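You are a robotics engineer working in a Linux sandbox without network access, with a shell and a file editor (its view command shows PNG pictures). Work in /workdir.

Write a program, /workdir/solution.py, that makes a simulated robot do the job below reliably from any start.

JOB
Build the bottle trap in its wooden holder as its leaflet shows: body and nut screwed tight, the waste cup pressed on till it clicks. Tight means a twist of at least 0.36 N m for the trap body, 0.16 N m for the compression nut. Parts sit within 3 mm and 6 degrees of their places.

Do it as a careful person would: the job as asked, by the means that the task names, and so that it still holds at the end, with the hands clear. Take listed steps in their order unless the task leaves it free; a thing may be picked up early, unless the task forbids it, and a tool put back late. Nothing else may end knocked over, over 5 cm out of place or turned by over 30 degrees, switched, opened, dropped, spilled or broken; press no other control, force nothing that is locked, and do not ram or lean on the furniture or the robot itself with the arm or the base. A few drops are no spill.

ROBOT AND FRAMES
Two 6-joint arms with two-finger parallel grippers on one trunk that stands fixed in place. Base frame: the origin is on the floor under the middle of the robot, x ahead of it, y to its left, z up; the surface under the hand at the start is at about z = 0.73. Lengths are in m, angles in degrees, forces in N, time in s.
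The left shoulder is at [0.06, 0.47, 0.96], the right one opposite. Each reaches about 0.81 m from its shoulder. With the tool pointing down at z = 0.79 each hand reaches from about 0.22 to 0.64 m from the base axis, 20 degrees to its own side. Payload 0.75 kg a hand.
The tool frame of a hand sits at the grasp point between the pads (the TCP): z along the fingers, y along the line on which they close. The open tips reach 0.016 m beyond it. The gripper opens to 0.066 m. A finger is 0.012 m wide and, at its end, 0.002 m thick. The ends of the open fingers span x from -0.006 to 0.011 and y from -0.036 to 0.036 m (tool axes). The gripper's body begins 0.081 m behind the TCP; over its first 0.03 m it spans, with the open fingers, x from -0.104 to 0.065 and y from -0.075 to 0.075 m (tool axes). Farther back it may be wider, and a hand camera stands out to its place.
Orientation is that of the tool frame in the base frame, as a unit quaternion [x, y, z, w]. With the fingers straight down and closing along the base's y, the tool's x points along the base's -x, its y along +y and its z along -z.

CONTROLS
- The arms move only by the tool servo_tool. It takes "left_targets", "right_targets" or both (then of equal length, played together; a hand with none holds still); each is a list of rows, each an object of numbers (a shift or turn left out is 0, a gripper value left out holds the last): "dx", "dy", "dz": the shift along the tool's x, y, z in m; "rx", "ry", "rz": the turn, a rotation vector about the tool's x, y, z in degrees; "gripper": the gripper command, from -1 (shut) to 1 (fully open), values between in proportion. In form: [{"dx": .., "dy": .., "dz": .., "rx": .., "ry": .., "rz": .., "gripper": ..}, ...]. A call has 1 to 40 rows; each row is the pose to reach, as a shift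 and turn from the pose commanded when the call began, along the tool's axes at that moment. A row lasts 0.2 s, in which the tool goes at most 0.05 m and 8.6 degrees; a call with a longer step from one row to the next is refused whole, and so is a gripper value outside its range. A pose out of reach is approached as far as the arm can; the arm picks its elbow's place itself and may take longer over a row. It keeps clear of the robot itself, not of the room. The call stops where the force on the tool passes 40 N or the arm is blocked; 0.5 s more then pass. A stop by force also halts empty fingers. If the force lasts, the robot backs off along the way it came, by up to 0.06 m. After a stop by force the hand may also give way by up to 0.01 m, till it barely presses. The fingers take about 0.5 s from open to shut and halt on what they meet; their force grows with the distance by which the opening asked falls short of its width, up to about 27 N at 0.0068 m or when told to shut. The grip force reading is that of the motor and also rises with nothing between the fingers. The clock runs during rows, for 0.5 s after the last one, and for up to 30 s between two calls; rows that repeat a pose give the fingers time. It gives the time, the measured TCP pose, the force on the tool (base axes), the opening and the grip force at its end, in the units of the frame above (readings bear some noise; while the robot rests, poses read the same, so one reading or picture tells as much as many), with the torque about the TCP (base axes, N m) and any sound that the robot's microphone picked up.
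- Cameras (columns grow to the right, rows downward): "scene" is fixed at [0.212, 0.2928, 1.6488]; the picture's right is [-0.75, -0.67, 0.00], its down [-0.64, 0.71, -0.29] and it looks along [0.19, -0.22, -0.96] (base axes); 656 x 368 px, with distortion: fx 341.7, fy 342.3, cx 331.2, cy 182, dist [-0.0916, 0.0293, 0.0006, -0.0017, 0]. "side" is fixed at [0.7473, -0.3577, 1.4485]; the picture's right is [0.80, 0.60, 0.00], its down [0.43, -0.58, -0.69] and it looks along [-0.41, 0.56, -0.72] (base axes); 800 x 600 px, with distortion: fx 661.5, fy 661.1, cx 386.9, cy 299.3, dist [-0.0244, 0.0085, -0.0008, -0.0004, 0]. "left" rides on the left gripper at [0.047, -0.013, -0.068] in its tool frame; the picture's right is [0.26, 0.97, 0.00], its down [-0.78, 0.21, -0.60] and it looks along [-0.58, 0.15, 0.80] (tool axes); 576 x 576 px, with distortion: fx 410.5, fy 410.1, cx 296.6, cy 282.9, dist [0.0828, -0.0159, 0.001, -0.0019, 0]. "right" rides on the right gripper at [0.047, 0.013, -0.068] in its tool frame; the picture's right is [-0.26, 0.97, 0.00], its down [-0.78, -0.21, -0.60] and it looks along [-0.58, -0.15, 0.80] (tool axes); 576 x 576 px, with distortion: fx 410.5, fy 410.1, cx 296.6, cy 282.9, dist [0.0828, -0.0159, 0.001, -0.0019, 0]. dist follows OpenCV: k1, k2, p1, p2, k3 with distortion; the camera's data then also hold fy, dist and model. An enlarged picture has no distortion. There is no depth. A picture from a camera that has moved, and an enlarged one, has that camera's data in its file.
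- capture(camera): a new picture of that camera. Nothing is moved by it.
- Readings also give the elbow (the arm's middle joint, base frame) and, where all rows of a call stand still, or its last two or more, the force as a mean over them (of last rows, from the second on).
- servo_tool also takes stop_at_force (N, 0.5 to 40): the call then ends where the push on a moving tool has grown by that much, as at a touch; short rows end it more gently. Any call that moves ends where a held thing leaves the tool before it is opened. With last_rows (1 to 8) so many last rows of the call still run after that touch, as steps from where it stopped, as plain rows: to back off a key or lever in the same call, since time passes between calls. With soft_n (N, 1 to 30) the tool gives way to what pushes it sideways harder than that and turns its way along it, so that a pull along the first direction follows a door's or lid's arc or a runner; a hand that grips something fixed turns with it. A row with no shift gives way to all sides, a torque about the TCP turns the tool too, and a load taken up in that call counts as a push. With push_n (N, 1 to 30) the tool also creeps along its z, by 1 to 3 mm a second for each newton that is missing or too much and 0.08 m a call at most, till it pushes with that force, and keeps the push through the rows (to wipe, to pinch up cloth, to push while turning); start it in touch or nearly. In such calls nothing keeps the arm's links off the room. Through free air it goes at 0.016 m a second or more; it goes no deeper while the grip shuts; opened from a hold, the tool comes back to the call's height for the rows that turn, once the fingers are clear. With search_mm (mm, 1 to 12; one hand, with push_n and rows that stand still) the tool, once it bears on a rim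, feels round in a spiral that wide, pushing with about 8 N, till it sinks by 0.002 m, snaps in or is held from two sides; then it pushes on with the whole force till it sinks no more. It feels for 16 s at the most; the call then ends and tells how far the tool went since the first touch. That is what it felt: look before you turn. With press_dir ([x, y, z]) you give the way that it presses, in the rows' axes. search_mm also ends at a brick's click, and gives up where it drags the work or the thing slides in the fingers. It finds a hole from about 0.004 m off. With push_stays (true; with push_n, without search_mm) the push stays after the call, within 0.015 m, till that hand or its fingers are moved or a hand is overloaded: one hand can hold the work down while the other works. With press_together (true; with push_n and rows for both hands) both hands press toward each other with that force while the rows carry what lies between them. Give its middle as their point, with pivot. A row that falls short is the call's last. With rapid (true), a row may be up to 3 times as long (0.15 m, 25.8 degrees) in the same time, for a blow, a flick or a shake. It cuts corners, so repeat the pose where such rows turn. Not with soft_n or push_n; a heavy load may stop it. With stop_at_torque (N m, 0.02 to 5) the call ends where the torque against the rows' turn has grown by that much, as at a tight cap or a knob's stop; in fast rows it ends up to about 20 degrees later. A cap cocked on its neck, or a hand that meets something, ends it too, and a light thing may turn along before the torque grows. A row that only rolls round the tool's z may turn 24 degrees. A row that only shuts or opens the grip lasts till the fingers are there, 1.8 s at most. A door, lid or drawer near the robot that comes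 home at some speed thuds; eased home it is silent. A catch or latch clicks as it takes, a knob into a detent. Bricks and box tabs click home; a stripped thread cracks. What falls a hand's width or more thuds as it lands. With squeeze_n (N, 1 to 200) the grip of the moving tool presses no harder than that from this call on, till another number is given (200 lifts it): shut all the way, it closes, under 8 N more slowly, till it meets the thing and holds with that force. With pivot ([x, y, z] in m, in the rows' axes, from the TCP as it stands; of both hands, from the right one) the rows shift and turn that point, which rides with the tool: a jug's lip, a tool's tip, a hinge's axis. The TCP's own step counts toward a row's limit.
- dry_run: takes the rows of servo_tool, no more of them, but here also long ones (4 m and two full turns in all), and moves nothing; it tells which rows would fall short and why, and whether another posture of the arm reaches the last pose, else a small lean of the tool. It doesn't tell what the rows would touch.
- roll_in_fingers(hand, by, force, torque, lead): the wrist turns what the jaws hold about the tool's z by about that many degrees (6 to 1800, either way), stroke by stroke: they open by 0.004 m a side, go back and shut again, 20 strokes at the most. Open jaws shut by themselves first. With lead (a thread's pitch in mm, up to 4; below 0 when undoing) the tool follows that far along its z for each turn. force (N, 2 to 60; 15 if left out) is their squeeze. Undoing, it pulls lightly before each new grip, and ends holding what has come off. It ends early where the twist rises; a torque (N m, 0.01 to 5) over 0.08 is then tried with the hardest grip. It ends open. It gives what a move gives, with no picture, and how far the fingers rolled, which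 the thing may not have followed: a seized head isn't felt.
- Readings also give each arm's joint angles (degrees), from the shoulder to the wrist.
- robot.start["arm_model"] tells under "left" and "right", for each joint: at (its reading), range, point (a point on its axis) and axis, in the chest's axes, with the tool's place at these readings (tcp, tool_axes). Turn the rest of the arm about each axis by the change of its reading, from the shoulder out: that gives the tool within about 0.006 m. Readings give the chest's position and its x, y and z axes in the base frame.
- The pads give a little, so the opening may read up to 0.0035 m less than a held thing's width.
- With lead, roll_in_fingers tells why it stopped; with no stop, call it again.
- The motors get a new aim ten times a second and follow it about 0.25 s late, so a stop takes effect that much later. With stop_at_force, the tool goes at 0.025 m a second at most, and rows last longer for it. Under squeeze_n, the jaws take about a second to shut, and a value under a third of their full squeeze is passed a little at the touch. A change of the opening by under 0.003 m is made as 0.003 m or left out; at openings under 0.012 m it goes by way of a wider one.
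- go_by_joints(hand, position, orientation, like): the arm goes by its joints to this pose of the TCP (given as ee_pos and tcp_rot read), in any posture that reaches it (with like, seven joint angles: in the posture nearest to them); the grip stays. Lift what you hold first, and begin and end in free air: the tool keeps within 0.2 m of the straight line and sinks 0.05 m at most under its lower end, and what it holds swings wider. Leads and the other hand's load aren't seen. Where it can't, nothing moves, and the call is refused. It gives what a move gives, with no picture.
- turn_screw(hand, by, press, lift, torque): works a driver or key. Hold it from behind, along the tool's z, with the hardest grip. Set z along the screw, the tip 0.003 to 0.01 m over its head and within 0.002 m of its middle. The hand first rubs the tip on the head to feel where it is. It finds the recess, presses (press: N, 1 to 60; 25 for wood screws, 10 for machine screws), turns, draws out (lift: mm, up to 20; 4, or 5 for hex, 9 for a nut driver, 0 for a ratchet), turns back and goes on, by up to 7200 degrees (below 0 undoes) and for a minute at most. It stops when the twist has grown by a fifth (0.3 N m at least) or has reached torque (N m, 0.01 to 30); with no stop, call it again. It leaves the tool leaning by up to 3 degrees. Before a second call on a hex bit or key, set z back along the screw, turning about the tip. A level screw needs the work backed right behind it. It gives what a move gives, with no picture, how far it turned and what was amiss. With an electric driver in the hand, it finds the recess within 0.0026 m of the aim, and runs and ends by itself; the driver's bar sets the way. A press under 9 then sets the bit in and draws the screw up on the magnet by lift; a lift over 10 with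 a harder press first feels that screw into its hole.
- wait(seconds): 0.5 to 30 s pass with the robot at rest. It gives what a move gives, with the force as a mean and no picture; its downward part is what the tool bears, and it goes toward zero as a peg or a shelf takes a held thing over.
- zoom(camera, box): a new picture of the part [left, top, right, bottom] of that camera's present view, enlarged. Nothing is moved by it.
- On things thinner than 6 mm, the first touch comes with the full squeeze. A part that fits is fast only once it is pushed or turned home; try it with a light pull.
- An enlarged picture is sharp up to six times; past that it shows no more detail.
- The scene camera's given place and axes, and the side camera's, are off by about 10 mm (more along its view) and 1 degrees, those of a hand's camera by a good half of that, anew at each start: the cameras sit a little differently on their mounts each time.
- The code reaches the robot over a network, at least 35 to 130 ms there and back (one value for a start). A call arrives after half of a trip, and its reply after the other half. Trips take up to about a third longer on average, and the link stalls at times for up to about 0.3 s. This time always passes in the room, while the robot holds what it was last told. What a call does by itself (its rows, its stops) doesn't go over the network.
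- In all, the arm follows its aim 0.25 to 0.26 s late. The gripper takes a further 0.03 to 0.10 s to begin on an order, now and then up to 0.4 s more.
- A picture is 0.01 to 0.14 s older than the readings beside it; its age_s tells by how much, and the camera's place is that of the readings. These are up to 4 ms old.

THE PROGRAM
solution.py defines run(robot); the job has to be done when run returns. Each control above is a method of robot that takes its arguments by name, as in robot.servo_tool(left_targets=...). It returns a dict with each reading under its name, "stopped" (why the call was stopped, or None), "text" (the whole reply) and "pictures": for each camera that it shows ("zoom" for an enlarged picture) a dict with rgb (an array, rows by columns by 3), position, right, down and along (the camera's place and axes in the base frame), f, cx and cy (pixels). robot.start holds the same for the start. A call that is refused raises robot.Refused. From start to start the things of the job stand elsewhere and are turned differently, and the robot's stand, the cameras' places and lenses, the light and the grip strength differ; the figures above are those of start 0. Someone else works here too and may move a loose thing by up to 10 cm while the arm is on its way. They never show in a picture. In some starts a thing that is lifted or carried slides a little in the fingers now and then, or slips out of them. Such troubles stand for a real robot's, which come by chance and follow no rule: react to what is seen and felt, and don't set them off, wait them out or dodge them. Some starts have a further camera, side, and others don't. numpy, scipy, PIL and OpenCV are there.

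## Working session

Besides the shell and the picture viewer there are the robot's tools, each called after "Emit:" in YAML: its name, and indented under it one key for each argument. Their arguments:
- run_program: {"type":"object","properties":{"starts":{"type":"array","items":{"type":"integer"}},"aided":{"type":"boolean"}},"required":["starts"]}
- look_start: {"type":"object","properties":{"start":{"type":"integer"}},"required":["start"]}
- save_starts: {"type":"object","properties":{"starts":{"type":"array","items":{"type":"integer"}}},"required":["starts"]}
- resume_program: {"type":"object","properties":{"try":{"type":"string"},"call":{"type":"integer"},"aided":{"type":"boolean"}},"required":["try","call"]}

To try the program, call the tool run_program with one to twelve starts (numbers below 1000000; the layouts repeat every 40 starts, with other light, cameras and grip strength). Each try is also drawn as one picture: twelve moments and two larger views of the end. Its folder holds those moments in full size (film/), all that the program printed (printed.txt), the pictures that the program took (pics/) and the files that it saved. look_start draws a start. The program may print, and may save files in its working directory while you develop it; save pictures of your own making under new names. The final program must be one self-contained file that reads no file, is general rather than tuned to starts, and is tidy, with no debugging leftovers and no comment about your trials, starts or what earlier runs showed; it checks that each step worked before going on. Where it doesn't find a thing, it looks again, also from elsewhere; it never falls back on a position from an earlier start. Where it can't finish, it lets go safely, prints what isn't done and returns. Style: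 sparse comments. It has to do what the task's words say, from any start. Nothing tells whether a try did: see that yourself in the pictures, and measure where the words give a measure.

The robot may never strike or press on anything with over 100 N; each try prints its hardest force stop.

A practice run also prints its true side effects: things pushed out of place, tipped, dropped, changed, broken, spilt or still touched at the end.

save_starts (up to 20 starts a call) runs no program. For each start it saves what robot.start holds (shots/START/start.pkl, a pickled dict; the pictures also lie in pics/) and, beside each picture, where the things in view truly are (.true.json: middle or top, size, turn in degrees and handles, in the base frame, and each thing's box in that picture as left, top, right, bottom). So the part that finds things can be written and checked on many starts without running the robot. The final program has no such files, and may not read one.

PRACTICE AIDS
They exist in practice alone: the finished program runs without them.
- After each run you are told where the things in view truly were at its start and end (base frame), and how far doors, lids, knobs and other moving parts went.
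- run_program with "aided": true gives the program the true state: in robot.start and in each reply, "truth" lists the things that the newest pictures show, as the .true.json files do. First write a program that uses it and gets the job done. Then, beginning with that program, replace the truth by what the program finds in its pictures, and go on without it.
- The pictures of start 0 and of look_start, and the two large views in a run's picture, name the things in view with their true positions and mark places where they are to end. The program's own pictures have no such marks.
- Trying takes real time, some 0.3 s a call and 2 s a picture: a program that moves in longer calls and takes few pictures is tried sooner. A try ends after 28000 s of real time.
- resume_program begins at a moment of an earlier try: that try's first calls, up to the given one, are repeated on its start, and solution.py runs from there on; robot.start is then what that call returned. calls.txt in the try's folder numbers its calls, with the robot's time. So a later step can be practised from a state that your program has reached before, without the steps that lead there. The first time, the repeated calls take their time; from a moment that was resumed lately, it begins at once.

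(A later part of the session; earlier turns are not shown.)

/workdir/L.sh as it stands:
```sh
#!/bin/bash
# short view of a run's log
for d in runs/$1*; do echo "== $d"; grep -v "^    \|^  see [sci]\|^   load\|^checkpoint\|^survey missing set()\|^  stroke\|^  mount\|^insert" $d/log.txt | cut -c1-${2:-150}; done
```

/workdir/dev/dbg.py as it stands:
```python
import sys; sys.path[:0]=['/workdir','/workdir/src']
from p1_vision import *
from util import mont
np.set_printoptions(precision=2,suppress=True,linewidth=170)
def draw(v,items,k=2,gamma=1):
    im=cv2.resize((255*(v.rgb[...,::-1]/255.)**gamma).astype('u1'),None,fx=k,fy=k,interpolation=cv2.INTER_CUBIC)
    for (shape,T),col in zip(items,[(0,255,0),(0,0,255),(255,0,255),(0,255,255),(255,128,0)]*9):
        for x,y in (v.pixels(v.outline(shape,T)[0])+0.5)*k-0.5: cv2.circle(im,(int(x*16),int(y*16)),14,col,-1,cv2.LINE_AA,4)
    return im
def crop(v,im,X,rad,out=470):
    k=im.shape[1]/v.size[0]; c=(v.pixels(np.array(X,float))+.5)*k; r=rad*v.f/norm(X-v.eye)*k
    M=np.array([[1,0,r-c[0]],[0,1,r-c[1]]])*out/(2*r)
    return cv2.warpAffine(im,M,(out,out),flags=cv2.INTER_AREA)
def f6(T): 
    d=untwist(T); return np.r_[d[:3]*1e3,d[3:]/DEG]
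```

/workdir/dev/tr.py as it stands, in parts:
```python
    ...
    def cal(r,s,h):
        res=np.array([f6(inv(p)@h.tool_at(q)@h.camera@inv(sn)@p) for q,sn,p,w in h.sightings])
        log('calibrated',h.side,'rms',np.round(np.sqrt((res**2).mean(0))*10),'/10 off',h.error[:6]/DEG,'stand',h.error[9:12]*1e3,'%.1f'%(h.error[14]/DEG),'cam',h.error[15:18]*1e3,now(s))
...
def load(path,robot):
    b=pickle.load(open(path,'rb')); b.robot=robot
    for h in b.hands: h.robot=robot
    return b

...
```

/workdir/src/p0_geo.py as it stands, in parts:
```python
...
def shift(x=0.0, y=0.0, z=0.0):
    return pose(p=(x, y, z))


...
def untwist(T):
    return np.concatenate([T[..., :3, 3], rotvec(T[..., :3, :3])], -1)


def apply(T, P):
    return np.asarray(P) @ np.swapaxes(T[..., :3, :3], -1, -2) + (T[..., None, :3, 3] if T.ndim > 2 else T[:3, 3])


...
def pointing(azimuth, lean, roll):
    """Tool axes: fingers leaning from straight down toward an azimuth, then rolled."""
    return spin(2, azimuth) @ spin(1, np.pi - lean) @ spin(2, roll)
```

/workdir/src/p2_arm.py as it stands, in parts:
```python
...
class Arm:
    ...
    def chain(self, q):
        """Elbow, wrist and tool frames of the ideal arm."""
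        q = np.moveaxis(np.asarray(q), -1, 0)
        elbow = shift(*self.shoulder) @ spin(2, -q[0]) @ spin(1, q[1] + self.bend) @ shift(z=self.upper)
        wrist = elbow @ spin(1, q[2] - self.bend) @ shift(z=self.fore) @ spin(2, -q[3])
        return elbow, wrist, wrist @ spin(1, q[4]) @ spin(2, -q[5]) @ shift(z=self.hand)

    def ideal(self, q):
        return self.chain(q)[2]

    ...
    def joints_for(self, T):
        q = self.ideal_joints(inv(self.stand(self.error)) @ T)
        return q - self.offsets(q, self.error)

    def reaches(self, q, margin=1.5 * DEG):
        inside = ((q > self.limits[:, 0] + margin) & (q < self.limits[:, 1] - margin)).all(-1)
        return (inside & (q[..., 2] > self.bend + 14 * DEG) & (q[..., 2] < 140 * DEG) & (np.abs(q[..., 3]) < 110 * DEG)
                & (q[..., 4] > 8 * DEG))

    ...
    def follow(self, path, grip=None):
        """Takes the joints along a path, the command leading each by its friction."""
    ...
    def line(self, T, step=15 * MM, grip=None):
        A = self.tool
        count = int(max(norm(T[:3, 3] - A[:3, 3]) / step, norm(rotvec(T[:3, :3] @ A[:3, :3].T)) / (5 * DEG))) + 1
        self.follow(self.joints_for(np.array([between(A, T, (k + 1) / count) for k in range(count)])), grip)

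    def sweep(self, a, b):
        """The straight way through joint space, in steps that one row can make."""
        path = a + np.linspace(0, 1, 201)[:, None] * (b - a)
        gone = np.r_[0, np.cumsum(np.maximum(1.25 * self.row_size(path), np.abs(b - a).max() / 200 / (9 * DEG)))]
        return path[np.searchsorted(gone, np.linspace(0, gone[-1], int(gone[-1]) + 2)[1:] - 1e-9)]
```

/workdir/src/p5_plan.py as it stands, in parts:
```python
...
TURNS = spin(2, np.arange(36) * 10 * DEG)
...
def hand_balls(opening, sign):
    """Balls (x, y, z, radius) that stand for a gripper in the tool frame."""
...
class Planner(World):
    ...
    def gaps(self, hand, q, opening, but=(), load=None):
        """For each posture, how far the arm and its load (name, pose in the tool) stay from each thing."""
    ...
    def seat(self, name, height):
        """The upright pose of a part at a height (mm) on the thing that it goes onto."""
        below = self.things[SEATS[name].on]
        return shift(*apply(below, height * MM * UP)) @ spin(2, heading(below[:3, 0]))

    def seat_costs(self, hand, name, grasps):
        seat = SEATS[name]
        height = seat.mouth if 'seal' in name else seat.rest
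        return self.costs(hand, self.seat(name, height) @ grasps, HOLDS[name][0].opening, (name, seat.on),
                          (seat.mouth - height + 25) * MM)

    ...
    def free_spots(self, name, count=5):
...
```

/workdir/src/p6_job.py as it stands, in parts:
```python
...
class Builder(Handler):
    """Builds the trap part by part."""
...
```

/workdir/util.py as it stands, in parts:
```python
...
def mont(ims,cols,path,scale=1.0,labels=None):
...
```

```bash
cd /workdir; ./L.sh 049_start0 | tail -22; ./L.sh 049_start2; ./L.sh 049_start3 | head -30; ./L.sh 049_start4
```

```text
  scout set() t=1224 c=835
  scout set() t=1229 c=838
  scout set() t=1236 c=841
  scout set() t=1241 c=844
  scout set() t=1246 c=847
  scout set() t=1259 c=851
  scout set() t=1264 c=854
   !! fit_part: the nut is nowhere to be seen
let go [None, None]
survey missing {'nut'} t=1276 c=870
  scout set() t=1284 c=873
  scout set() t=1288 c=876
  scout set() t=1291 c=879
  scout set() t=1295 c=882
  scout set() t=1299 c=885
  scout set() t=1307 c=888
  scout set() t=1311 c=891
  scout set() t=1316 c=894
  scout set() t=1329 c=898
  scout set() t=1334 c=901
   !! fit_part: the nut is nowhere to be seen
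let go [None, None]
== runs/049_start2
   !! calibrate: the left arm was stopped: left hand out of reach, approached as far as the arm can
let go [None, None]
   !! calibrate: the left arm was stopped: left hand out of reach, approached as far as the arm can
let go [None, None]
calibrated left rms [2. 2. 2. 1. 1. 1.] /10 off [ 0.   0.1 -0.3 -0.1  1.5 -1.2] stand [ 13.7 -16.4   2.3] -0.9 cam [-0.   0.  -0.3] t=255 c=126
calibrated right rms [2. 3. 3. 1. 1. 1.] /10 off [ 0.  -0.1  0.1 -0.2 -0.3 -2.7] stand [ -4.9 -17.4   0.8] -0.8 cam [ 0.   1.1 -0.6] t=345 c=157
take bowl right w 49 lean 40 [-51.2  62.6  46.8 -20.5  34.3  34.6] t=352 c=170
  inspect bowl [9.  1.1 0.2] t=412 c=207
  inspect bowl [8.6 0.6 0.2] t=416 c=210
take bowl seal right w 4 lean 0 [-54.9  42.   85.8   0.5  52.7   8.6] t=424 c=223
  inspect bowl seal [44.3  1.   0. ] t=505 c=290
  inspect bowl seal [44.1  0.7  0.2] t=510 c=294
  inspect bowl seal [44.8  0.7  0.3] t=514 c=298
take body right w 42 lean 60 [-53.1  65.1  59.1  85.8  36.2 -60.5] t=521 c=311
  inspect body [53.3  0.6  0.7] t=574 c=343
take body right w 42 lean 1 [-44.2  37.   69.7   0.3  72.8 137.5] t=574 c=343
  inspect body [48.5  0.9  0.6] t=758 c=443
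take body right w 58 lean 0 [-43.4  40.9  68.7  -0.1  70.9 -44. ] t=758 c=443
  see FAIL inspect body 0.49 619 #32
   !! inspect: the body is not where it was
let go [None, None]
take body right w 42 lean 0 [-42.8  45.   64.4   0.   70.7 -25.8] t=799 c=481
  see FAIL spot body 0.24 458 #33
   !! take: the body is not where it was
let go [None, None]
  inspect body [48.2  0.9  0.8] t=816 c=490
take body right w 42 lean 1 [-43.9  38.2  68.6  -0.2  73.8 133.9] t=816 c=490
  inspect body [47.9  0.6  0.4] t=847 c=508
take body right w 58 lean 0 [-44.3  40.   70.3   0.3  69.5  78.3] t=847 c=508
  inspect body [47.8  1.4  1.2] t=876 c=527
take tube right w 32 lean 0 [-48.8   7.1 127.9   0.6  45.3  -5.5] t=886 c=541
  inspect tube [15.2  0.6  1.1] t=943 c=583
  inspect tube [15.1  0.9  1.1] t=946 c=586
take tube seal right w 4 lean 0 [-55.   31.4 107.1   0.9  41.4  28. ] t=954 c=599
  inspect tube seal [68.4  0.6  0.7] t=1008 c=638
  inspect tube seal [69.3  0.5  0.8] t=1012 c=642
  inspect tube seal [69.6  1.1  0.6] t=1017 c=646
take nut right w 53 lean 9 [-19.6  58.1  54.3   0.1  58.5   4.1] t=1026 c=659
  inspect nut [59.1  0.9  0.4] t=1076 c=697
take nut right w 53 lean 1 [-44.2  37.7  66.9   0.2  76.3 134.8] t=1076 c=697
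  inspect nut [54.2  1.7  0.1] t=1269 c=804
take nut right w 53 lean 1 [-44.   39.3  65.    0.6  76.6   4.9] t=1269 c=804
  inspect nut [54.   2.9  0.4] t=1296 c=824
take cup right w 60 lean 10 [-33.1  55.6  55.5 -10.   68.7 -85.7] t=1304 c=837
  inspect cup [93.1  0.6  0.8] t=1347 c=869
  inspect cup [91.8  0.6  0.8] t=1382 c=896
take strainer right w 14 lean 30 [-56.1  60.7  52.4 -23.7  44.   51.7] t=1388 c=909
  inspect strainer [23.3  0.8  0.2] t=1441 c=946
  inspect strainer [23.3  0.9  0.2] t=1444 c=950
== runs/049_start3
calibrated left rms [1. 1. 1. 1. 1. 0.] /10 off [-0.1  0.1  0.1 -0.  -0.8 -2. ] stand [21.  -1.9  2.7] 1.1 cam [-1.6  0.8 -5.2] t=104 c=47
calibrated right rms [1. 2. 5. 1. 1. 1.] /10 off [-0.  -0.6  0.1 -2.8  0.4 -1.9] stand [45.4 -4.5  0.3] 0.4 cam [ 0.1 -0.5  0.5] t=216 c=81
take bowl left w 49 lean 40 [ 40.9  55.4  61.1 -45.   61.4  99.6] t=222 c=94
  inspect bowl [8.5 0.9 0. ] t=288 c=139
  inspect bowl [8.5 1.  0.1] t=293 c=142
take bowl seal right w 4 lean 0 [-58.9  49.1  71.8   3.3  59.   42.3] t=301 c=155
  inspect bowl seal [43.4  0.3  0.3] t=355 c=191
  inspect bowl seal [44.1  0.7  0.2] t=359 c=195
  inspect bowl seal [44.2  0.6  0.2] t=364 c=199
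take body left w 59 lean 62 [ 35.8  68.5  52.4  99.4  15.  -81.6] t=372 c=212
set down body t=403 c=233
take body left w 42 lean 58 [ 81.3  54.1  80.7 -36.8  93.  111.2] t=433 c=257
   !! take: the left arm was stopped: left hand out of reach, approached as far as the arm can
let go [None, None]
take body left w 42 lean 58 [ 81.2  54.1  80.6 -36.8  93.1 111.1] t=453 c=275
   !! take: the left arm was stopped: left hand out of reach, approached as far as the arm can
let go [None, None]
take body left w 42 lean 58 [ 81.2  54.1  80.6 -36.8  93.1 111.2] t=472 c=293
   !! take: the left arm was stopped: left hand out of reach, approached as far as the arm can
let go [None, None]
take body left w 42 lean 58 [ 81.2  54.1  80.7 -36.8  93.  111.2] t=490 c=311
   !! take: the left arm was stopped: left hand out of reach, approached as far as the arm can
let go [None, None]
take body left w 42 lean 58 [ 81.2  54.1  80.7 -36.8  93.1 111.2] t=509 c=329
   !! take: the left arm was stopped: left hand out of reach, approached as far as the arm can
let go [None, None]
take body left w 42 lean 58 [ 81.2  54.1  80.7 -36.8  93.  111.2] t=528 c=347
   !! take: the left arm was stopped: left hand out of reach, approached as far as the arm can
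let go [None, None]
== runs/049_start4
calibrated left rms [2. 2. 2. 1. 1. 0.] /10 off [ 0.   0.2  0.2 -2.7 -0.7 -0.1] stand [  6.9 -21.5   2. ] -0.5 cam [-0.3 -0.7 -0.2] t=99 c=44
calibrated right rms [2. 2. 3. 1. 1. 1.] /10 off [ 0.   0.   0.4 -1.3 -0.2 -0.7] stand [ 13.1 -20.    1.9] -0.1 cam [-0.1 -0.2 -0.3] t=193 c=75
take bowl right w 49 lean 40 [-41.2  62.5  46.6 -29.1  38.7  48.3] t=200 c=88
  inspect bowl [8.5 0.9 0.2] t=255 c=124
  inspect bowl [8.1 0.7 0.2] t=260 c=127
take bowl seal right w 4 lean 0 [-54.4  36.2  97.2   1.1  46.5  36.5] t=269 c=140
  inspect bowl seal [44.2  0.5  0.1] t=365 c=215
  inspect bowl seal [44.3  0.4  0.1] t=369 c=219
  inspect bowl seal [44.2  0.4  0.1] t=374 c=223
take body left w 42 lean 48 [ 33.6  43.   98.6  87.7  37.6 -83.7] t=381 c=236
  inspect body [53.8  0.9  0.4] t=440 c=272
take body right w 42 lean 0 [-44.3  37.2  69.1   0.7  73.6 137.5] t=440 c=272
  inspect body [48.   1.1  0.4] t=629 c=372
take body right w 58 lean 0 [-44.4  41.1  68.1   1.4  71.   -6.6] t=629 c=372
  inspect body [47.8  0.8  0.5] t=658 c=394
take tube right w 32 lean 20 [-26.9  47.5  60.4   0.1  52.1   4.5] t=665 c=407
  inspect tube [15.9  1.   0.8] t=734 c=460
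  inspect tube [15.9  1.2  1. ] t=739 c=463
take tube seal right w 4 lean 0 [-50.   29.  112.    1.4  39.2 -59.4] t=746 c=476
  inspect tube seal [66.7  0.8  0.9] t=793 c=510
  inspect tube seal [67.   0.7  1.4] t=798 c=514
  inspect tube seal [67.3  0.7  1.5] t=801 c=518
take nut right w 53 lean 29 [-35.4  59.3  56.4 -11.5  36.3  23.8] t=807 c=531
  inspect nut [59.8  0.5  1.7] t=864 c=571
take nut right w 53 lean 1 [-44.7  37.4  67.    1.4  76.1 130.9] t=864 c=571
  inspect nut [54.   2.1  3.6] t=1048 c=671
take nut right w 53 lean 3 [-44.3  36.2  70.4   0.4  70.6  51.6] t=1048 c=671
  inspect nut [54.   1.7  3. ] t=1080 c=695
take cup right w 60 lean 1 [-27.8  28.  109.3   2.3  42.9  12.2] t=1089 c=708
  inspect cup [93.5  0.4  0.7] t=1145 c=749
  inspect cup [92.2  0.5  0.7] t=1176 c=772
take strainer right w 14 lean 10 [-66.5  52.3  63.6   0.5  54.2   4.7] t=1183 c=785
  inspect strainer [23.4  1.1  0.2] t=1239 c=825
  inspect strainer [23.4  1.1  0.3] t=1242 c=829
```

```bash
cd /workdir; grep -n "take nut" runs/049_start0/log.txt | head -3; n=$(grep -n "take nut" runs/049_start0/log.txt | head -1 | cut -d: -f1); sed -n "$n,$((n+32))p" runs/049_start0/log.txt | cut -c1-200; grep -h "reply" runs/049_start2/log.txt runs/049_start3/log.txt | cut -c1-500 | head -4
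```

```text
191:take nut right w 53 lean 40 [-40.   58.   64.3 -49.2  54.9  99.8] t=802 c=547
take nut right w 53 lean 40 [-40.   58.   64.3 -49.2  54.9  99.8] t=802 c=547
  see spot nut d [-0.2  0.2  0.1  0.5 -0.   0. ] at [417.6   2.9 730.3] lean 0.9 0.70 382 #54
  see spot nut d [ 0.3 -0.2 -0.  -1.4 -0.5  0. ] at [417.9   2.7 730.3] lean 0.6 0.55 527 #55
    settle (0.3 -0.7 0.8)
    lower (0.0 -0.1 -0.1)
    settle (0.0 -0.1 0.7)
    grip 0.0 -> 52.3 27N
  see check_load nut d [1.6 0.6 1.1 1.  0.  0. ] at [420.7   2.8 778.4] lean 0.3 0.54 525 #56
   load w 52.3 [13.7  0.3 25.9] yaw 0.0
insert nut t=826 c=561
   !! insert: no clear way for the right arm
checkpoint trouble561 call 561
let go [None, 'nut']
    grip 0.0 -> 52.3 27N
  see check_load nut d [ 0.1  0.3 -0.1  0.1 -0.2 -0. ] at [422.3   2.8 800.4] lean 0.8 0.53 524 #57
   load w 52.3 [13.6  0.1 26.1] yaw 0.3
set down nut t=832 c=566
   !! set_down: there is no place to set the nut down
checkpoint trouble566 call 566
let go [None, 'nut']
    grip 0.0 -> 52.3 26N
  see check_load nut d [-0.2 -0.2  0.1 -0.1  0.2 -0. ] at [423.4   2.2 822. ] lean 1.1 0.54 526 #58
   load w 52.3 [13.7  0.3 26. ] yaw 0.6
set down nut t=837 c=571
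   !! set_down: there is no place to set the nut down
checkpoint trouble571 call 571
let go [None, 'nut']
    grip 0.0 -> 52.3 27N
  see check_load nut d [ 0.1  0.  -0.   0.  -0.1 -0. ] at [424.7   2.2 843.9] lean 1.4 0.53 526 #59
   load w 52.3 [13.7  0.2 26. ] yaw 0.7
set down nut t=842 c=576
   !! set_down: there is no place to set the nut down
survey missing {'nut'} t=850 c=589
    reply None {'left hand out of reach, approached as far as the arm can': "row 33 (row 33: the arm would meet the robot's body; short by 0.012 m and 0.0 degrees)"}
    reply None {'left hand out of reach, approached as far as the arm can': "row 2 (row 2: the arm would meet the robot's body; short by 0.006 m and 1.0 degrees)"}
    reply None {'heard': 'snap'}
    reply None {'left hand out of reach, approached as far as the arm can': "row 26 (row 26: the arm would meet the robot's body; short by 0.01 m and 0.0 degrees)"}
```

View /workdir/runs/049_start0/film.png

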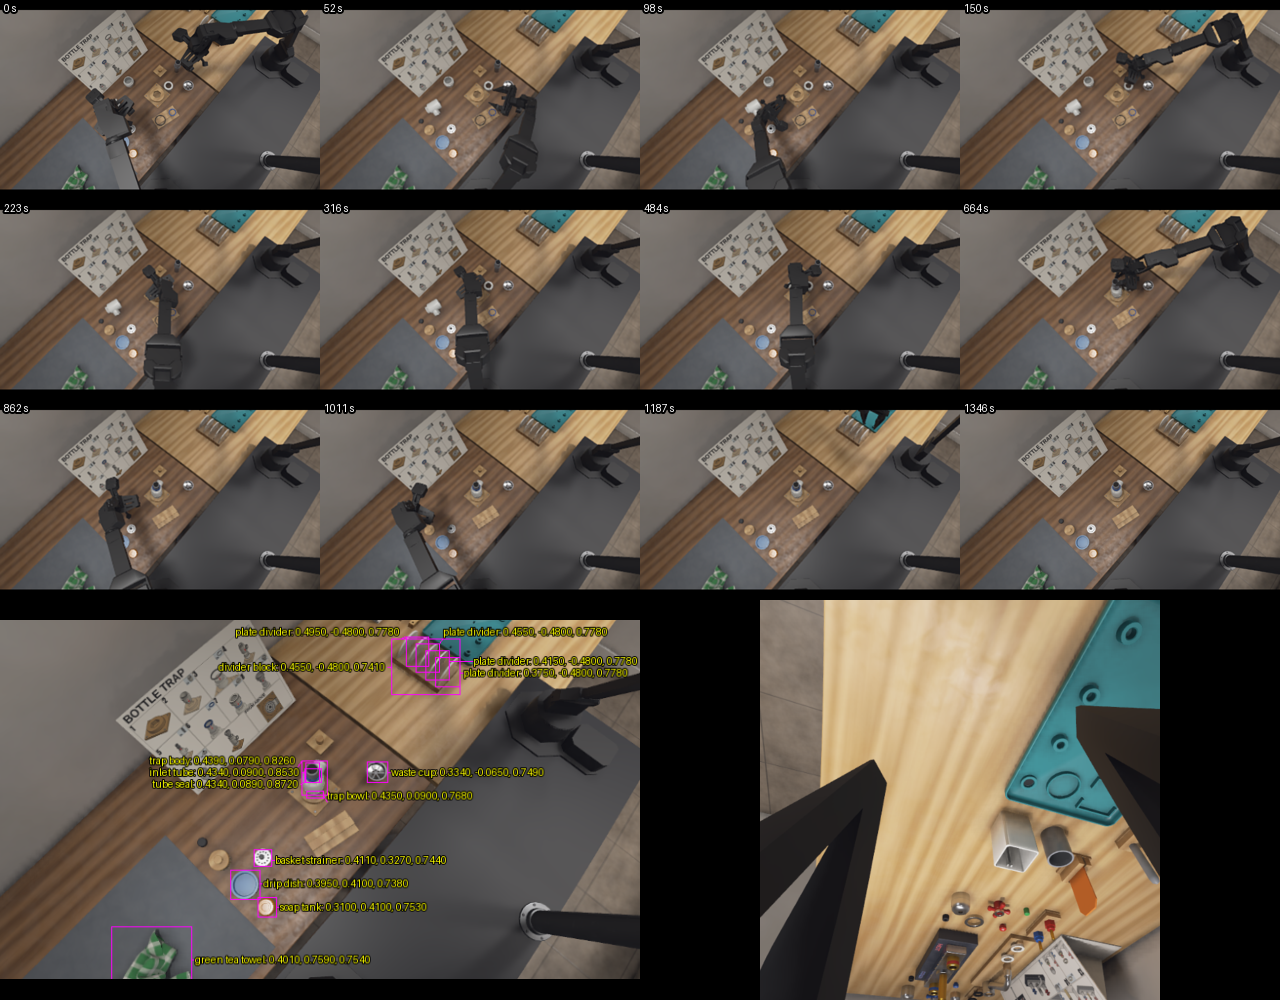

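```bash
cd /workdir; cat > solution.py <<'E'
import sys,pickle; sys.path[:0]=['/workdir/dev','/workdir/src']
from p6_job import *
def run(robot):
    b=Builder(robot); out=[]
    for h,q in b.berths.items(): h.follow(h.sweep(h.q,q))
    rng=np.random.default_rng(1)
    for h in b.hands:
        h.follow(h.sweep(h.q,h.joints_for(shift(.42,.1*h.sign,.95)@pointing(-40*DEG*h.sign,10*DEG,0))))
        n=0
        while n<260:
            R=pointing(rng.uniform(-np.pi,np.pi),rng.uniform(0,70*DEG),rng.uniform(-np.pi,np.pi))
            R[:3,3]=[rng.uniform(.15,.42),rng.uniform(-.25,.35)*h.sign,rng.uniform(.76,1.1)]
            q=h.joints_for(R)
            if not h.reaches(q,5*DEG): continue
            w=h.chain(q)[1][:3,3]
            if min(norm(w[:2]),norm(R[:2,3]))>.3: continue
            path=np.linspace(h.aim,q,7)[1:]
            st=untwist(inv(h.ideal(h.aim))@h.ideal(path))
            rows=[dict(zip(('dx','dy','dz','rx','ry','rz'),np.r_[d[:3],d[3:]/DEG].tolist())) for d in st]
            try: r=robot.dry_run(**{h.side+'_targets':rows})
            except robot.Refused as e: continue
            out.append((h.side,path,r['text'])); n+=1
        h.follow(h.sweep(h.q,b.berths[h]))
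    pickle.dump(out,open('dry.pkl','wb'))
    for o in out[:4]: print(o[2][:400])
E
cat > t16.py <<'E'
import sys; sys.path[:0]=['dev','src']
import tr; from p6_job import *
b=tr.load('runs/049_start0/trouble561.pkl',None); h=b.hands[1]
name,place=h.load
cost=b.seat_costs(h,name,TURNS@inv(place)); print(cost)
T=b.seat(name,109)@TURNS[cost.argmin()]@inv(place); g=h.joints_for(T); print(h.q/DEG,g/DEG)
for q in (h.q,g): print({k:round(v[0]*1e3,1) for k,v in b.gaps(h,q[None],h.width,[name],h.load).items() if v[0]<.04})
for z in (.04,.08,.13,.2): print(z,h.joints_for(shift(z=z)@h.tool)/DEG,h.joints_for(shift(z=z)@T)/DEG)
print(list(b.free_spots(name)),RADIUS[name])
E
python t16.py
```

```text
[inf inf inf inf inf inf inf inf inf inf inf inf inf inf inf inf inf 0.8 0.1 0.  0.1 0.1 0.1 0.1 0.3 1.9 inf inf inf inf inf inf inf inf inf inf]
[-40.4  52.5  64.  -44.6  58.3  93.8] [-60.   44.8  52.4  18.4  48.6 -29. ]
{'holder': np.float64(24.4), 'body': np.float64(14.2), 'bowl': np.float64(33.9), 'bowl seal': np.float64(31.7)}
{'tube': np.float64(7.2), 'tube seal': np.float64(34.7)}
0.04 [-40.4  48.6  63.4 -42.7  61.6  90.1] [-60.   44.1  46.2  16.7  55.2 -26.2]
0.08 [-40.4  45.4  61.4 -40.9  65.4  86.2] [-60.   45.1  36.6  15.2  63.5 -23.5]
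0.13 [-40.4  42.5  56.9 -38.9  71.1  81.1] [-60.   53.2  11.4  13.7  80.  -19. ]
0.2 [-40.4  41.4  45.6 -36.9  80.9  73.2] [-60.1  47.6  11.4  13.5  85.5 -17.6]
[(array([0.5, 0.3, 0.7]), np.float64(0.09186074572222769)), (array([0.6, 0.1, 0.7]), np.float64(0.06348908918789264)), (array([0.6, 0.2, 0.7]), np.float64(0.06348908918789264)), (array([0.5, 0.2, 0.7]), np.float64(0.058415670576333505)), (array([0.6, 0.3, 0.7]), np.float64(0.055840950299024965))] 0.02927268351210733
```

Emit:
run_program:
  starts: [0]

```text
start 0: the program ran to its end; ended at 56 s after 528 calls; force stops 0; side effects: none; picture: runs/050_start0/film.png
truly, at the start (base frame, m): trap bowl middle [0.604, 0.145, 0.76], turned -52.0 degrees; bowl seal middle [0.323, 0.187, 0.746], turned -105.0 degrees; inlet tube middle [0.454, -0.108, 0.782], turned 43.0 degrees; tube seal middle [0.302, 0.109, 0.747], turned -105.0 degrees; basket strainer middle [0.411, 0.327, 0.744], turned 158.0 degrees; trap body middle [0.558, 0.31, 0.756], turned 165.0 degrees; compression nut middle [0.421, 0.006, 0.742], turned 73.0 degrees; waste cup middle [0.334, -0.065, 0.749], turned 102.0 degrees; soap tank middle [0.31, 0.41, 0.753], turned -90.0 degrees; drip dish middle [0.395, 0.41, 0.738], turned -90.0 degrees; bristle head middle [0.49, 0.41, 0.749], turned -90.0 degrees; tube stand middle [0.525, -0.035, 0.747], turned -90.0 degrees; tank cap middle [0.565, 0.41, 0.739], turned -90.0 degrees; seal rest middle [0.314, 0.153, 0.737], turned -15.0 degrees
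truly, at the end (base frame, m): trap bowl middle [0.604, 0.145, 0.76], turned -52.0 degrees; bowl seal middle [0.323, 0.187, 0.746], turned -105.0 degrees; inlet tube middle [0.454, -0.108, 0.782], turned 43.0 degrees; tube seal middle [0.302, 0.109, 0.747], turned -105.0 degrees; basket strainer middle [0.411, 0.327, 0.744], turned 158.0 degrees; trap body middle [0.558, 0.31, 0.756], turned 165.0 degrees; compression nut middle [0.421, 0.006, 0.742], turned 73.0 degrees; waste cup middle [0.334, -0.065, 0.749], turned 102.0 degrees; plate divider middle [0.375, -0.48, 0.778], turned -90.0 degrees; green tea towel middle [0.401, 0.759, 0.754], its own corners [[0.395, 0.777, 0.733], [0.489, 0.649, 0.745], [0.32, 0.684, 0.733], [0.361, 0.892, 0.733]], 23% lying open; plate divider middle [0.415, -0.48, 0.778], turned -90.0 degrees; soap tank middle [0.31, 0.41, 0.753], turned -90.0 degrees; plate divider middle [0.455, -0.48, 0.778], turned -90.0 degrees; plate divider middle [0.495, -0.48, 0.778], turned -90.0 degrees; divider block middle [0.455, -0.48, 0.741], turned -90.0 degrees; drip dish middle [0.395, 0.41, 0.738], turned -90.0 degrees
left hand would fall short: row 6 (row 6: joint 2 at its end (1 is at the shoulder); short by 0.038 m and 296.0 degrees; another posture of the arm reaches the last pose)
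every row is in reach
every row is in reach
every row is in reach
```

```bash
cd /workdir; cat > t17.py <<'E'
import sys,re; sys.path[:0]=['dev','src']
import tr,pickle; from p6_job import *
b=tr.load('runs/049_start0/cal.pkl',None); D=pickle.load(open('runs/050_start0/dry.pkl','rb'))
import collections
print(collections.Counter(tuple(sorted(set(re.sub(r'[\d.]+','',m) for m in re.findall(r'row \d+: ([^;)]*)',t)))) for s,p,t in D))
rows=[]
for s,p,t in D:
    h=b.hands[s=='right']
    bad={int(k):w for k,w in re.findall(r'row (\d+): ([^;)]*)',t)}
    for k,q in enumerate(p):
        if k+1 in bad and 'body' not in bad[k+1] and 'meet' not in bad[k+1]: break
        e,w,T=h.chain(q)
        rows.append((k+1 in bad,h.sign,*e[:3,3],*w[:3,3],*T[:3,3],*q))
        if k+1 in bad: break
R=np.array(rows); pickle.dump(R,open('v/dry.pkl','wb'))
np.set_printoptions(precision=3)
B=R[R[:,0]>0]; print(len(R),len(B)); print(B[:40,[1,5,6,7,8,9,10]])
E
python t17.py
```

```text
Counter({(): 400, ("the arm would meet the robot's body",): 84, ('joint  at its end ( is at the shoulder',): 32, ('the arm is stretched',): 3, ("the arm can't take that pose from this posture",): 1})
3034 84
[[ 1.     0.304 -0.032  0.936  0.181  0.03   0.791]
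 [ 1.     0.128  0.167  0.955  0.196  0.118  0.773]
 [ 1.     0.205 -0.058  0.981  0.18   0.017  0.797]
 [ 1.     0.245  0.106  0.906  0.202 -0.029  0.765]
 [ 1.     0.198 -0.048  1.002  0.209 -0.052  0.803]
 [ 1.     0.061  0.05   0.965  0.213  0.048  0.835]
 [ 1.     0.143 -0.048  0.948  0.208  0.055  0.79 ]
 [ 1.     0.175  0.002  0.972  0.247  0.032  0.789]
 [ 1.     0.26   0.048  0.938  0.226  0.163  0.778]
 [ 1.     0.196 -0.001  0.947  0.182 -0.108  0.78 ]
 [ 1.     0.241 -0.043  0.98   0.197  0.074  0.825]
 [ 1.     0.205  0.071  0.995  0.221  0.065  0.796]
 [ 1.     0.335  0.005  0.896  0.186  0.053  0.772]
 [ 1.     0.258  0.011  0.999  0.199 -0.086  0.835]
 [ 1.     0.211  0.134  0.891  0.283  0.282  0.779]
 [ 1.     0.086 -0.027  0.959  0.198 -0.128  0.828]
 [ 1.     0.213  0.122  0.991  0.189  0.104  0.793]
 [ 1.     0.309  0.118  0.954  0.186  0.094  0.799]
 [ 1.     0.169 -0.002  1.027  0.178 -0.007  0.828]
 [ 1.     0.207  0.005  1.008  0.2   -0.01   0.809]
 [ 1.     0.195  0.052  0.944  0.248  0.184  0.804]
 [ 1.     0.177  0.064  0.981  0.218  0.164  0.813]
 [ 1.     0.112 -0.088  0.964  0.253 -0.048  0.829]
 [ 1.     0.122  0.028  0.943  0.229  0.121  0.803]
 [ 1.     0.167 -0.051  0.965  0.213 -0.103  0.777]
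 [ 1.     0.225 -0.058  1.012  0.202 -0.004  0.821]
 [ 1.     0.184  0.043  0.955  0.33   0.079  0.824]
 [ 1.     0.246  0.151  0.995  0.195  0.061  0.825]
 [ 1.     0.118  0.129  0.988  0.211  0.11   0.812]
 [ 1.     0.134 -0.071  1.024  0.186 -0.057  0.832]
 [ 1.     0.166 -0.076  0.94   0.267  0.046  0.819]
 [ 1.     0.28   0.107  0.931  0.247  0.238  0.784]
 [ 1.     0.205 -0.097  0.981  0.234 -0.013  0.802]
 [ 1.     0.363  0.036  0.864  0.192  0.107  0.788]
 [ 1.     0.168  0.068  0.984  0.194  0.075  0.786]
 [ 1.     0.321  0.036  0.911  0.208 -0.084  0.798]
 [ 1.     0.081  0.081  0.975  0.203  0.173  0.846]
 [ 1.     0.18  -0.038  0.95   0.237  0.076  0.795]
 [ 1.     0.201  0.102  1.002  0.24   0.097  0.807]
 [ 1.     0.122 -0.048  0.966  0.238 -0.103  0.813]]
```

```bash
cd /workdir; cat > t18.py <<'E'
import sys,re; sys.path[:0]=['dev','src']
import pickle,numpy as np,cv2
from numpy.linalg import norm
R=pickle.load(open('v/dry.pkl','rb')); bad=R[:,0]>0
print([(s,(bad&(R[:,1]==s)).sum()) for s in (1,-1)])
W,T=R[:,5:8],R[:,8:11]
im=np.full((450,1350,3),255,np.uint8)
for j,f in enumerate((0,.35,.7)):
    P=T+f*(W-T)
    for p,b,s in zip(P,bad,R[:,1]):
        if abs(p[1])<.3 and p[0]<.4:
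            c=(int(j*450+p[0]*1100),int(440-(p[2]-.72)*1100))
            cv2.circle(im,c,3 if b else 2,((0,0,255) if s>0 else (255,0,255)) if b else (0,160,0),-1)
    for x in (.1,.2,.3): cv2.line(im,(int(j*450+x*1100),0),(int(j*450+x*1100),450),(0,0,0),1)
    for z in (.8,.9,1.): cv2.line(im,(j*450,int(440-(z-.72)*1100)),(j*450+440,int(440-(z-.72)*1100)),(0,0,0),1)
im2=np.full((660,1350,3),255,np.uint8)
for j,f in enumerate((0,.35,.7)):
    P=T+f*(W-T)
    for p,b,s in zip(P,bad,R[:,1]):
        if p[2]<.84+f*.15 and p[0]<.4:
            cv2.circle(im2,(int(j*450+p[0]*1100),int(330-p[1]*1000)),3 if b else 2,((0,0,255) if s>0 else (255,0,255)) if b else (0,160,0),-1)
cv2.imwrite('v/a.png',np.vstack([im,im2]))
E
python t18.py
```

```text
[(1, np.int64(44)), (-1, np.int64(40))]
```

View /workdir/v/a.png

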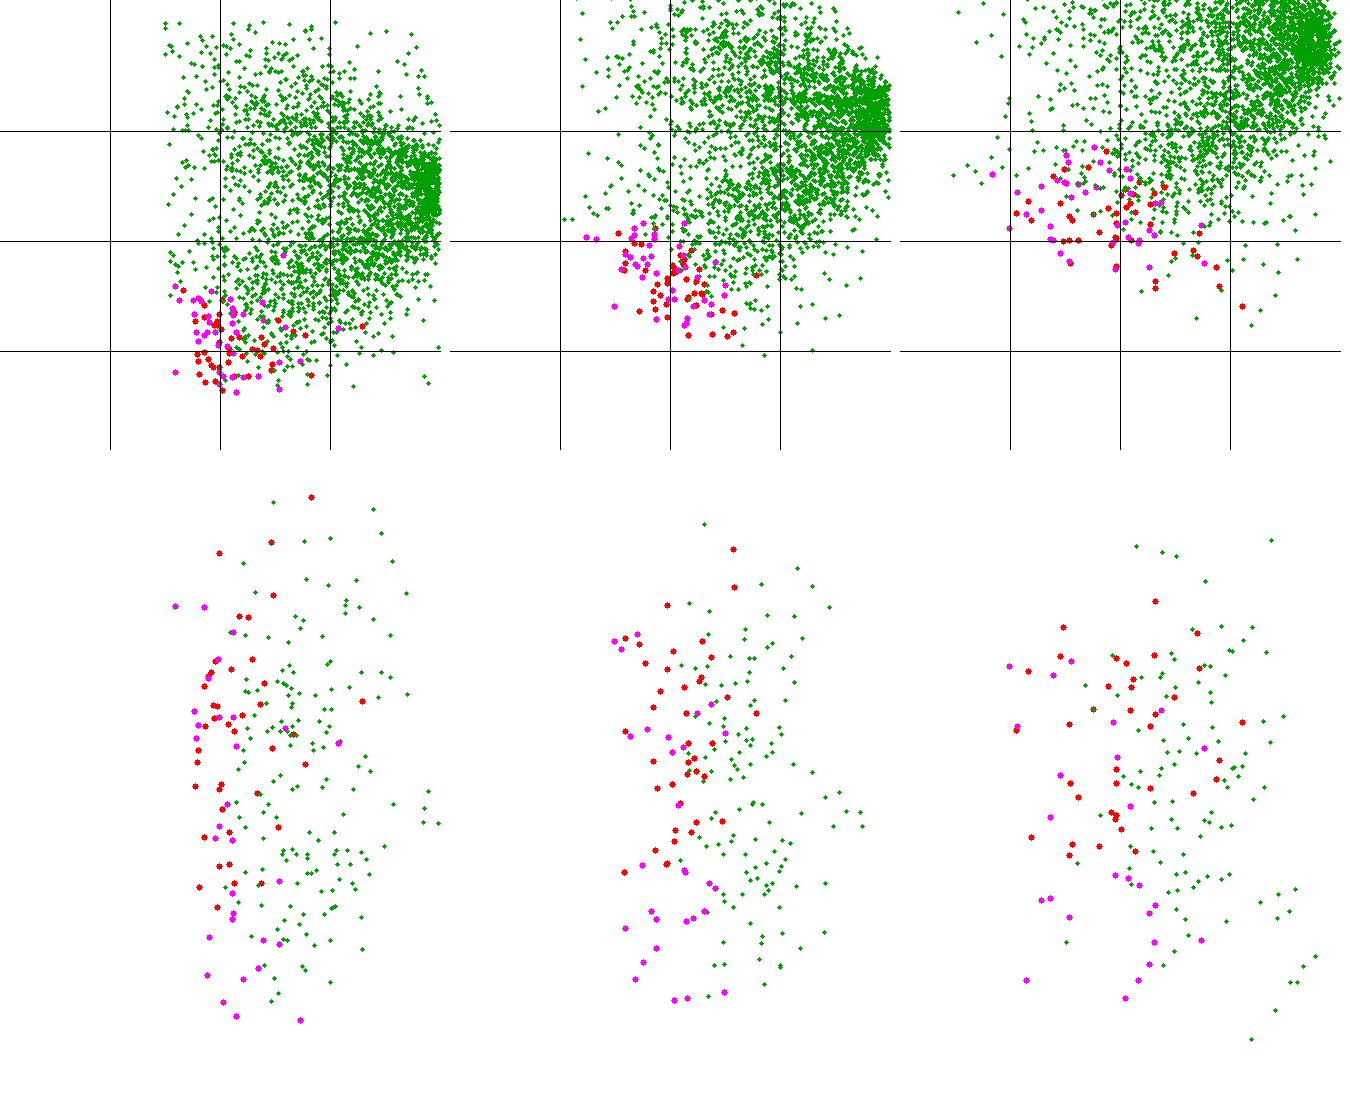

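```bash
cd /workdir; cat > t18.py <<'E'
import sys,re; sys.path[:0]=['dev','src']
import tr,pickle; from p6_job import *
b=tr.load('runs/049_start0/cal.pkl',None)
R=pickle.load(open('v/dry.pkl','rb')); R=R[R[:,8]<.36]; bad=R[:,0]>0
P=np.zeros((len(R),len(hand_balls(OPEN,1)),3))
for h in b.hands:
    m=R[:,1]==h.sign; B=hand_balls(OPEN,h.sign); P[m]=apply(h.ideal(R[m,11:]),B[:,:3])
res=[]
for X in np.arange(.04,.24,.01):
  for Z in np.arange(.70,.88,.01):
    d=(np.hypot(np.maximum(P[...,0]-X,0),np.maximum(P[...,2]-Z,0))-B[:,3]).min(1)
    th=np.sort(d[bad])[-2]; res.append(((d[~bad]<=th).sum(),X,Z,th,np.sort(d[bad])[-5:]*1e3))
for r in sorted(res,key=lambda r:r[0])[:6]: print(r)
E
python t18.py
```

```text
(np.int64(9), np.float64(0.17000000000000004), np.float64(0.8200000000000001), np.float64(0.011220772512035493), array([ 9.2, 10.4, 11. , 11.2, 20.1]))
(np.int64(10), np.float64(0.17000000000000004), np.float64(0.8300000000000001), np.float64(0.006111864519040229), array([ 4.5,  4.5,  5.1,  6.1, 10.1]))
(np.int64(10), np.float64(0.18000000000000002), np.float64(0.8300000000000001), np.float64(0.0006232760335981302), array([ 0. ,  0. ,  0.4,  0.6, 10.1]))
(np.int64(11), np.float64(0.16000000000000003), np.float64(0.8200000000000001), np.float64(0.018836598874685306), array([17.1, 18.1, 18.2, 18.8, 20.1]))
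(np.int64(12), np.float64(0.16000000000000003), np.float64(0.81), np.float64(0.02514668840700805), array([22.7, 22.9, 24.7, 25.1, 30.1]))
(np.int64(13), np.float64(0.15000000000000002), np.float64(0.81), np.float64(0.032296758155083566), array([30.7, 30.8, 31.5, 32.3, 32.7]))
```

```bash
cd /workdir; grep -n "see inspect\(.nut\|.tube \|.body\)\|FAIL" runs/049_start2/log.txt | cut -c1-130; echo; grep -n "see inspect\(.nut\|.tube d\|.cup\)" runs/049_start4/log.txt | cut -c1-130; cat t13.py
```

```text
100:  see inspect body d [ 0.6  0.6  0.1  0.7 -0.6 -1.1] at [ 436.4 -131.2  791.2] lean 0.8 0.67 545 #26
124:  see inspect body d [0.8 0.8 1.  0.1 0.4 2. ] at [ 435.5 -132.3  786.4] lean 0.5 0.60 598 #29
136:  see FAIL inspect body 0.49 619 #32
143:  see FAIL spot body 0.24 458 #33
148:  see inspect body d [11.9 11.2 42.   0.4 -0.4  0.8] at [ 435.8 -132.6  786.2] lean 0.7 0.65 437 #34
160:  see inspect body d [-0.2 -0.2  0.6 -0.5 -0.4  0.9] at [ 436.  -132.4  785.9] lean 0.5 0.59 554 #37
172:  see inspect body d [ 0.5  1.3 -0.1  0.8 -0.8 -1.2] at [ 435.  -132.6  785.8] lean 1.0 0.68 466 #40
193:  see inspect tube d [ 0.   0.7  0.5  0.3 -0.1 -0. ] at [ 434.9 -132.   801. ] lean 0.3 0.80 185 #45
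195:  see inspect tube d [ 0.4  0.  -0.1 -0.  -0.1  0. ] at [ 435.  -131.6  800.8] lean 0.4 0.81 186 #46
216:  see inspect tube seal d [ -0.    0.4 -37.1   0.4   0.3   0. ] at [ 435.3 -132.9  869.1] lean 0.5 0.77 227 #52
217:  see inspect tube d [-1.1  0.2 -0.2  0.1  0.4 -0. ] at [ 434.5 -132.6  800.7] lean 0.2 0.68 285 #53
219:  see inspect tube seal d [ 0.1 -0.2  0.4  0.  -0.4  0. ] at [ 435.2 -133.1  869.5] lean 0.5 0.77 245 #54
220:  see inspect tube d [-0.4  0.  -0.5 -0.   0.1 -0. ] at [ 434.4 -133.   800.2] lean 0.3 0.66 280 #55
222:  see inspect tube seal d [-0.  -0.2  0.  -0.1  0.1 -0. ] at [ 434.9 -133.1  869.5] lean 0.4 0.77 248 #56
223:  see inspect tube d [ 1.2 -0.3 -0.3 -0.1 -0.2  0. ] at [ 434.9 -131.9  799.9] lean 0.1 0.69 264 #57
244:  see inspect nut d [-1.2 -0.6 -0.2 -0.1  1.1 -0. ] at [ 435.9 -132.   860.1] lean 0.6 0.73 315 #62
245:  see inspect tube d [-0.4 -0.1  1.  -0.1  0.2  0. ] at [ 434.9 -132.3  800.9] lean 0.2 0.69 188 #63
269:  see inspect nut d [-0.2 -0.2  0.   0.9 -0.3 -0. ] at [ 436.  -132.3  854.9] lean 0.5 0.71 296 #66
270:  see inspect tube d [-1.7 -0.3 -0.2  0.1  0.5 -0. ] at [ 434.8 -134.1  800.8] lean 0.6 0.73 198 #67
282:  see inspect nut d [-0.4 -0.3  0.1 -0.3  0.1  0. ] at [ 436.2 -131.9  855.1] lean 0.8 0.70 282 #70
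283:  see inspect tube d [-0.4  1.3  0.4  0.6 -0.3  0. ] at [ 433.4 -134.2  801.1] lean 0.9 0.72 197 #71

151:  see inspect tube d [-0.9 -0.6 -0.2 -0.   0.1  0. ] at [ 446.9 -127.1  801.3] lean 0.3 0.41 252 #39
153:  see inspect tube d [ 0.2 -0.2  0.1 -0.2 -0.2 -0. ] at [ 447.1 -127.3  801.3] lean 0.4 0.41 246 #40
175:  see inspect tube d [-1.1  0.1  0.2 -0.   0.5  0. ] at [ 446.  -127.5  801.5] lean 0.1 0.73 291 #47
178:  see inspect tube d [-0.4 -0.3 -0.2 -0.   0.1  0. ] at [ 445.7 -127.8  801.4] lean 0.2 0.69 285 #49
181:  see inspect tube d [-0.1 -0.2 -0.5 -0.1  0.1 -0. ] at [ 445.7 -128.   800.9] lean 0.3 0.70 286 #51
202:  see inspect nut d [-0.8 -0.2 -0.1 -0.6  0.8 -0. ] at [ 446.2 -127.3  860.7] lean 0.6 0.75 343 #56
203:  see inspect tube d [ 0.9  2.2  0.1  1.3 -0.3 -0. ] at [ 446.  -125.6  801. ] lean 1.2 0.74 184 #57
227:  see inspect nut d [-1.  -0.7 -0.6 -0.7  2.8 -0. ] at [ 446.3 -126.3  854. ] lean 2.8 0.63 319 #60
228:  see inspect tube d [-1.8 -2.7 -0.8 -1.8  0.6 -0. ] at [ 444.9 -128.7  800.1] lean 0.8 0.69 199 #61
240:  see inspect nut d [-0.6 -0.6 -0.6 -2.3  1.8  0. ] at [ 446.1 -126.5  854.1] lean 2.2 0.67 319 #64
241:  see inspect tube d [ 0.1  0.   0.1 -0.1 -0.1  0. ] at [ 445.  -128.7  800.2] lean 0.8 0.70 200 #65
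262:  see inspect cup d [-0.5 -0.5  0.2 -0.2 -0.  -0. ] at [ 445.  -127.8  893.6] lean 0.1 0.80 541 #70
273:  see inspect cup d [ 0.5  0.1 -1.3 -0.  -0.  -0. ] at [ 445.6 -127.8  892.4] lean 0.1 0.75 538 #71
295:  see inspect cup d [-0.2  0.2  0.2  0.1  0.2  0. ] at [ 445.5 -127.6  892.5] lean 0.1 0.88 544 #77
298:  see inspect cup d [-0.4 -0.1  0.1 -0.   0.1  0. ] at [ 445.1 -127.6  892.6] lean 0.1 0.89 543 #79
import sys,pickle,time; sys.path[:0]=['/workdir/dev','/workdir/src']
from p5_plan import *
from dbg import *
from util import start
class R:
    Refused=KeyError
    def go_by_joints(s,**k): raise KeyError
def desc(g): 
    return 'p%d'%round(np.arctan2(-(inv(spin(2,heading(g[:3,1])-np.pi/2))@g)[0,2]*-1,-g[2,2])/DEG)
for s in eval(sys.argv[1]):
    r=R(); r.start=start(s); w=Planner(r); w.hands=[Hand(r,sd) for sd in('left','right')]; w.things=pickle.load(open(f'v/things{s}.pkl','rb'))
    H=w.things['holder']; t=time.time(); out=[]
    def relay(name):
        c,hand,hold,g=w.any_grasp(name)
        if c==np.inf: out.append(name+' NOGRASP'); return
        if name!='body': g=spin(2,np.pi/2-heading(g[:3,1]))@g
        S=w.station(hand,name,g,hold.opening); w.things[name]=S
        out.append('[%s moved %s %.1f %s to %.2f %.2f lean %d]'%(name,hand.side[0],c,desc(g),*S[:2,3],lean_of(S)/DEG))
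    for name in PARTS:
        for other in PARTS[PARTS.index(name)+1:]:
            if w.in_the_way(other): relay(other)
        c,hand,hold,g=w.direct_grasp(name)
        if c>14: out.append('(%.0f)'%c); relay(name); c,hand,hold,g=w.direct_grasp(name)
        out.append('%s %s %.1f %s;'%(name,hand.side[0],c,desc(g)))
        w.things[name]=w.seat(name,SEATS[name].home); w.fixed.append(name)
        if name in('body','nut'):
            hand,tools=w.stroke(name,Hold(73.5,41.8,pitches(0,40)) if name=='body' else Hold(13,53.4,pitches(0,40)),27); out.append('<%s %d %d>'%(hand.side[0],len(tools)*10-10,180-lean_of(tools[0])/DEG))
    print(s,H[:2,3],'%.1fs'%(time.time()-t),' '.join(out))
```

```bash
cd /workdir; cat > m.py <<'E'
import sys,glob,cv2
from util import mont
S=int(sys.argv[1]); ims=[];lab=[]
for a in sys.argv[2:]:
    run,ns=a.split(':')
    for n in eval('[%s]'%ns):
        f=glob.glob('runs/%s/d%03d_*.jpg'%(run.replace('_','_start'),n))[0]
        im=cv2.imread(f); k=S/max(im.shape[:2]); ims.append(cv2.resize(im,None,fx=k,fy=k,interpolation=cv2.INTER_AREA)); lab.append(f.split('/')[-1][:-4])
mont(ims,min(len(ims),1400//S),'v/a.png',labels=lab)
E
python m.py 466 049_2:32,70,71 049_4:39,60,61
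```

```text
(no output)
```

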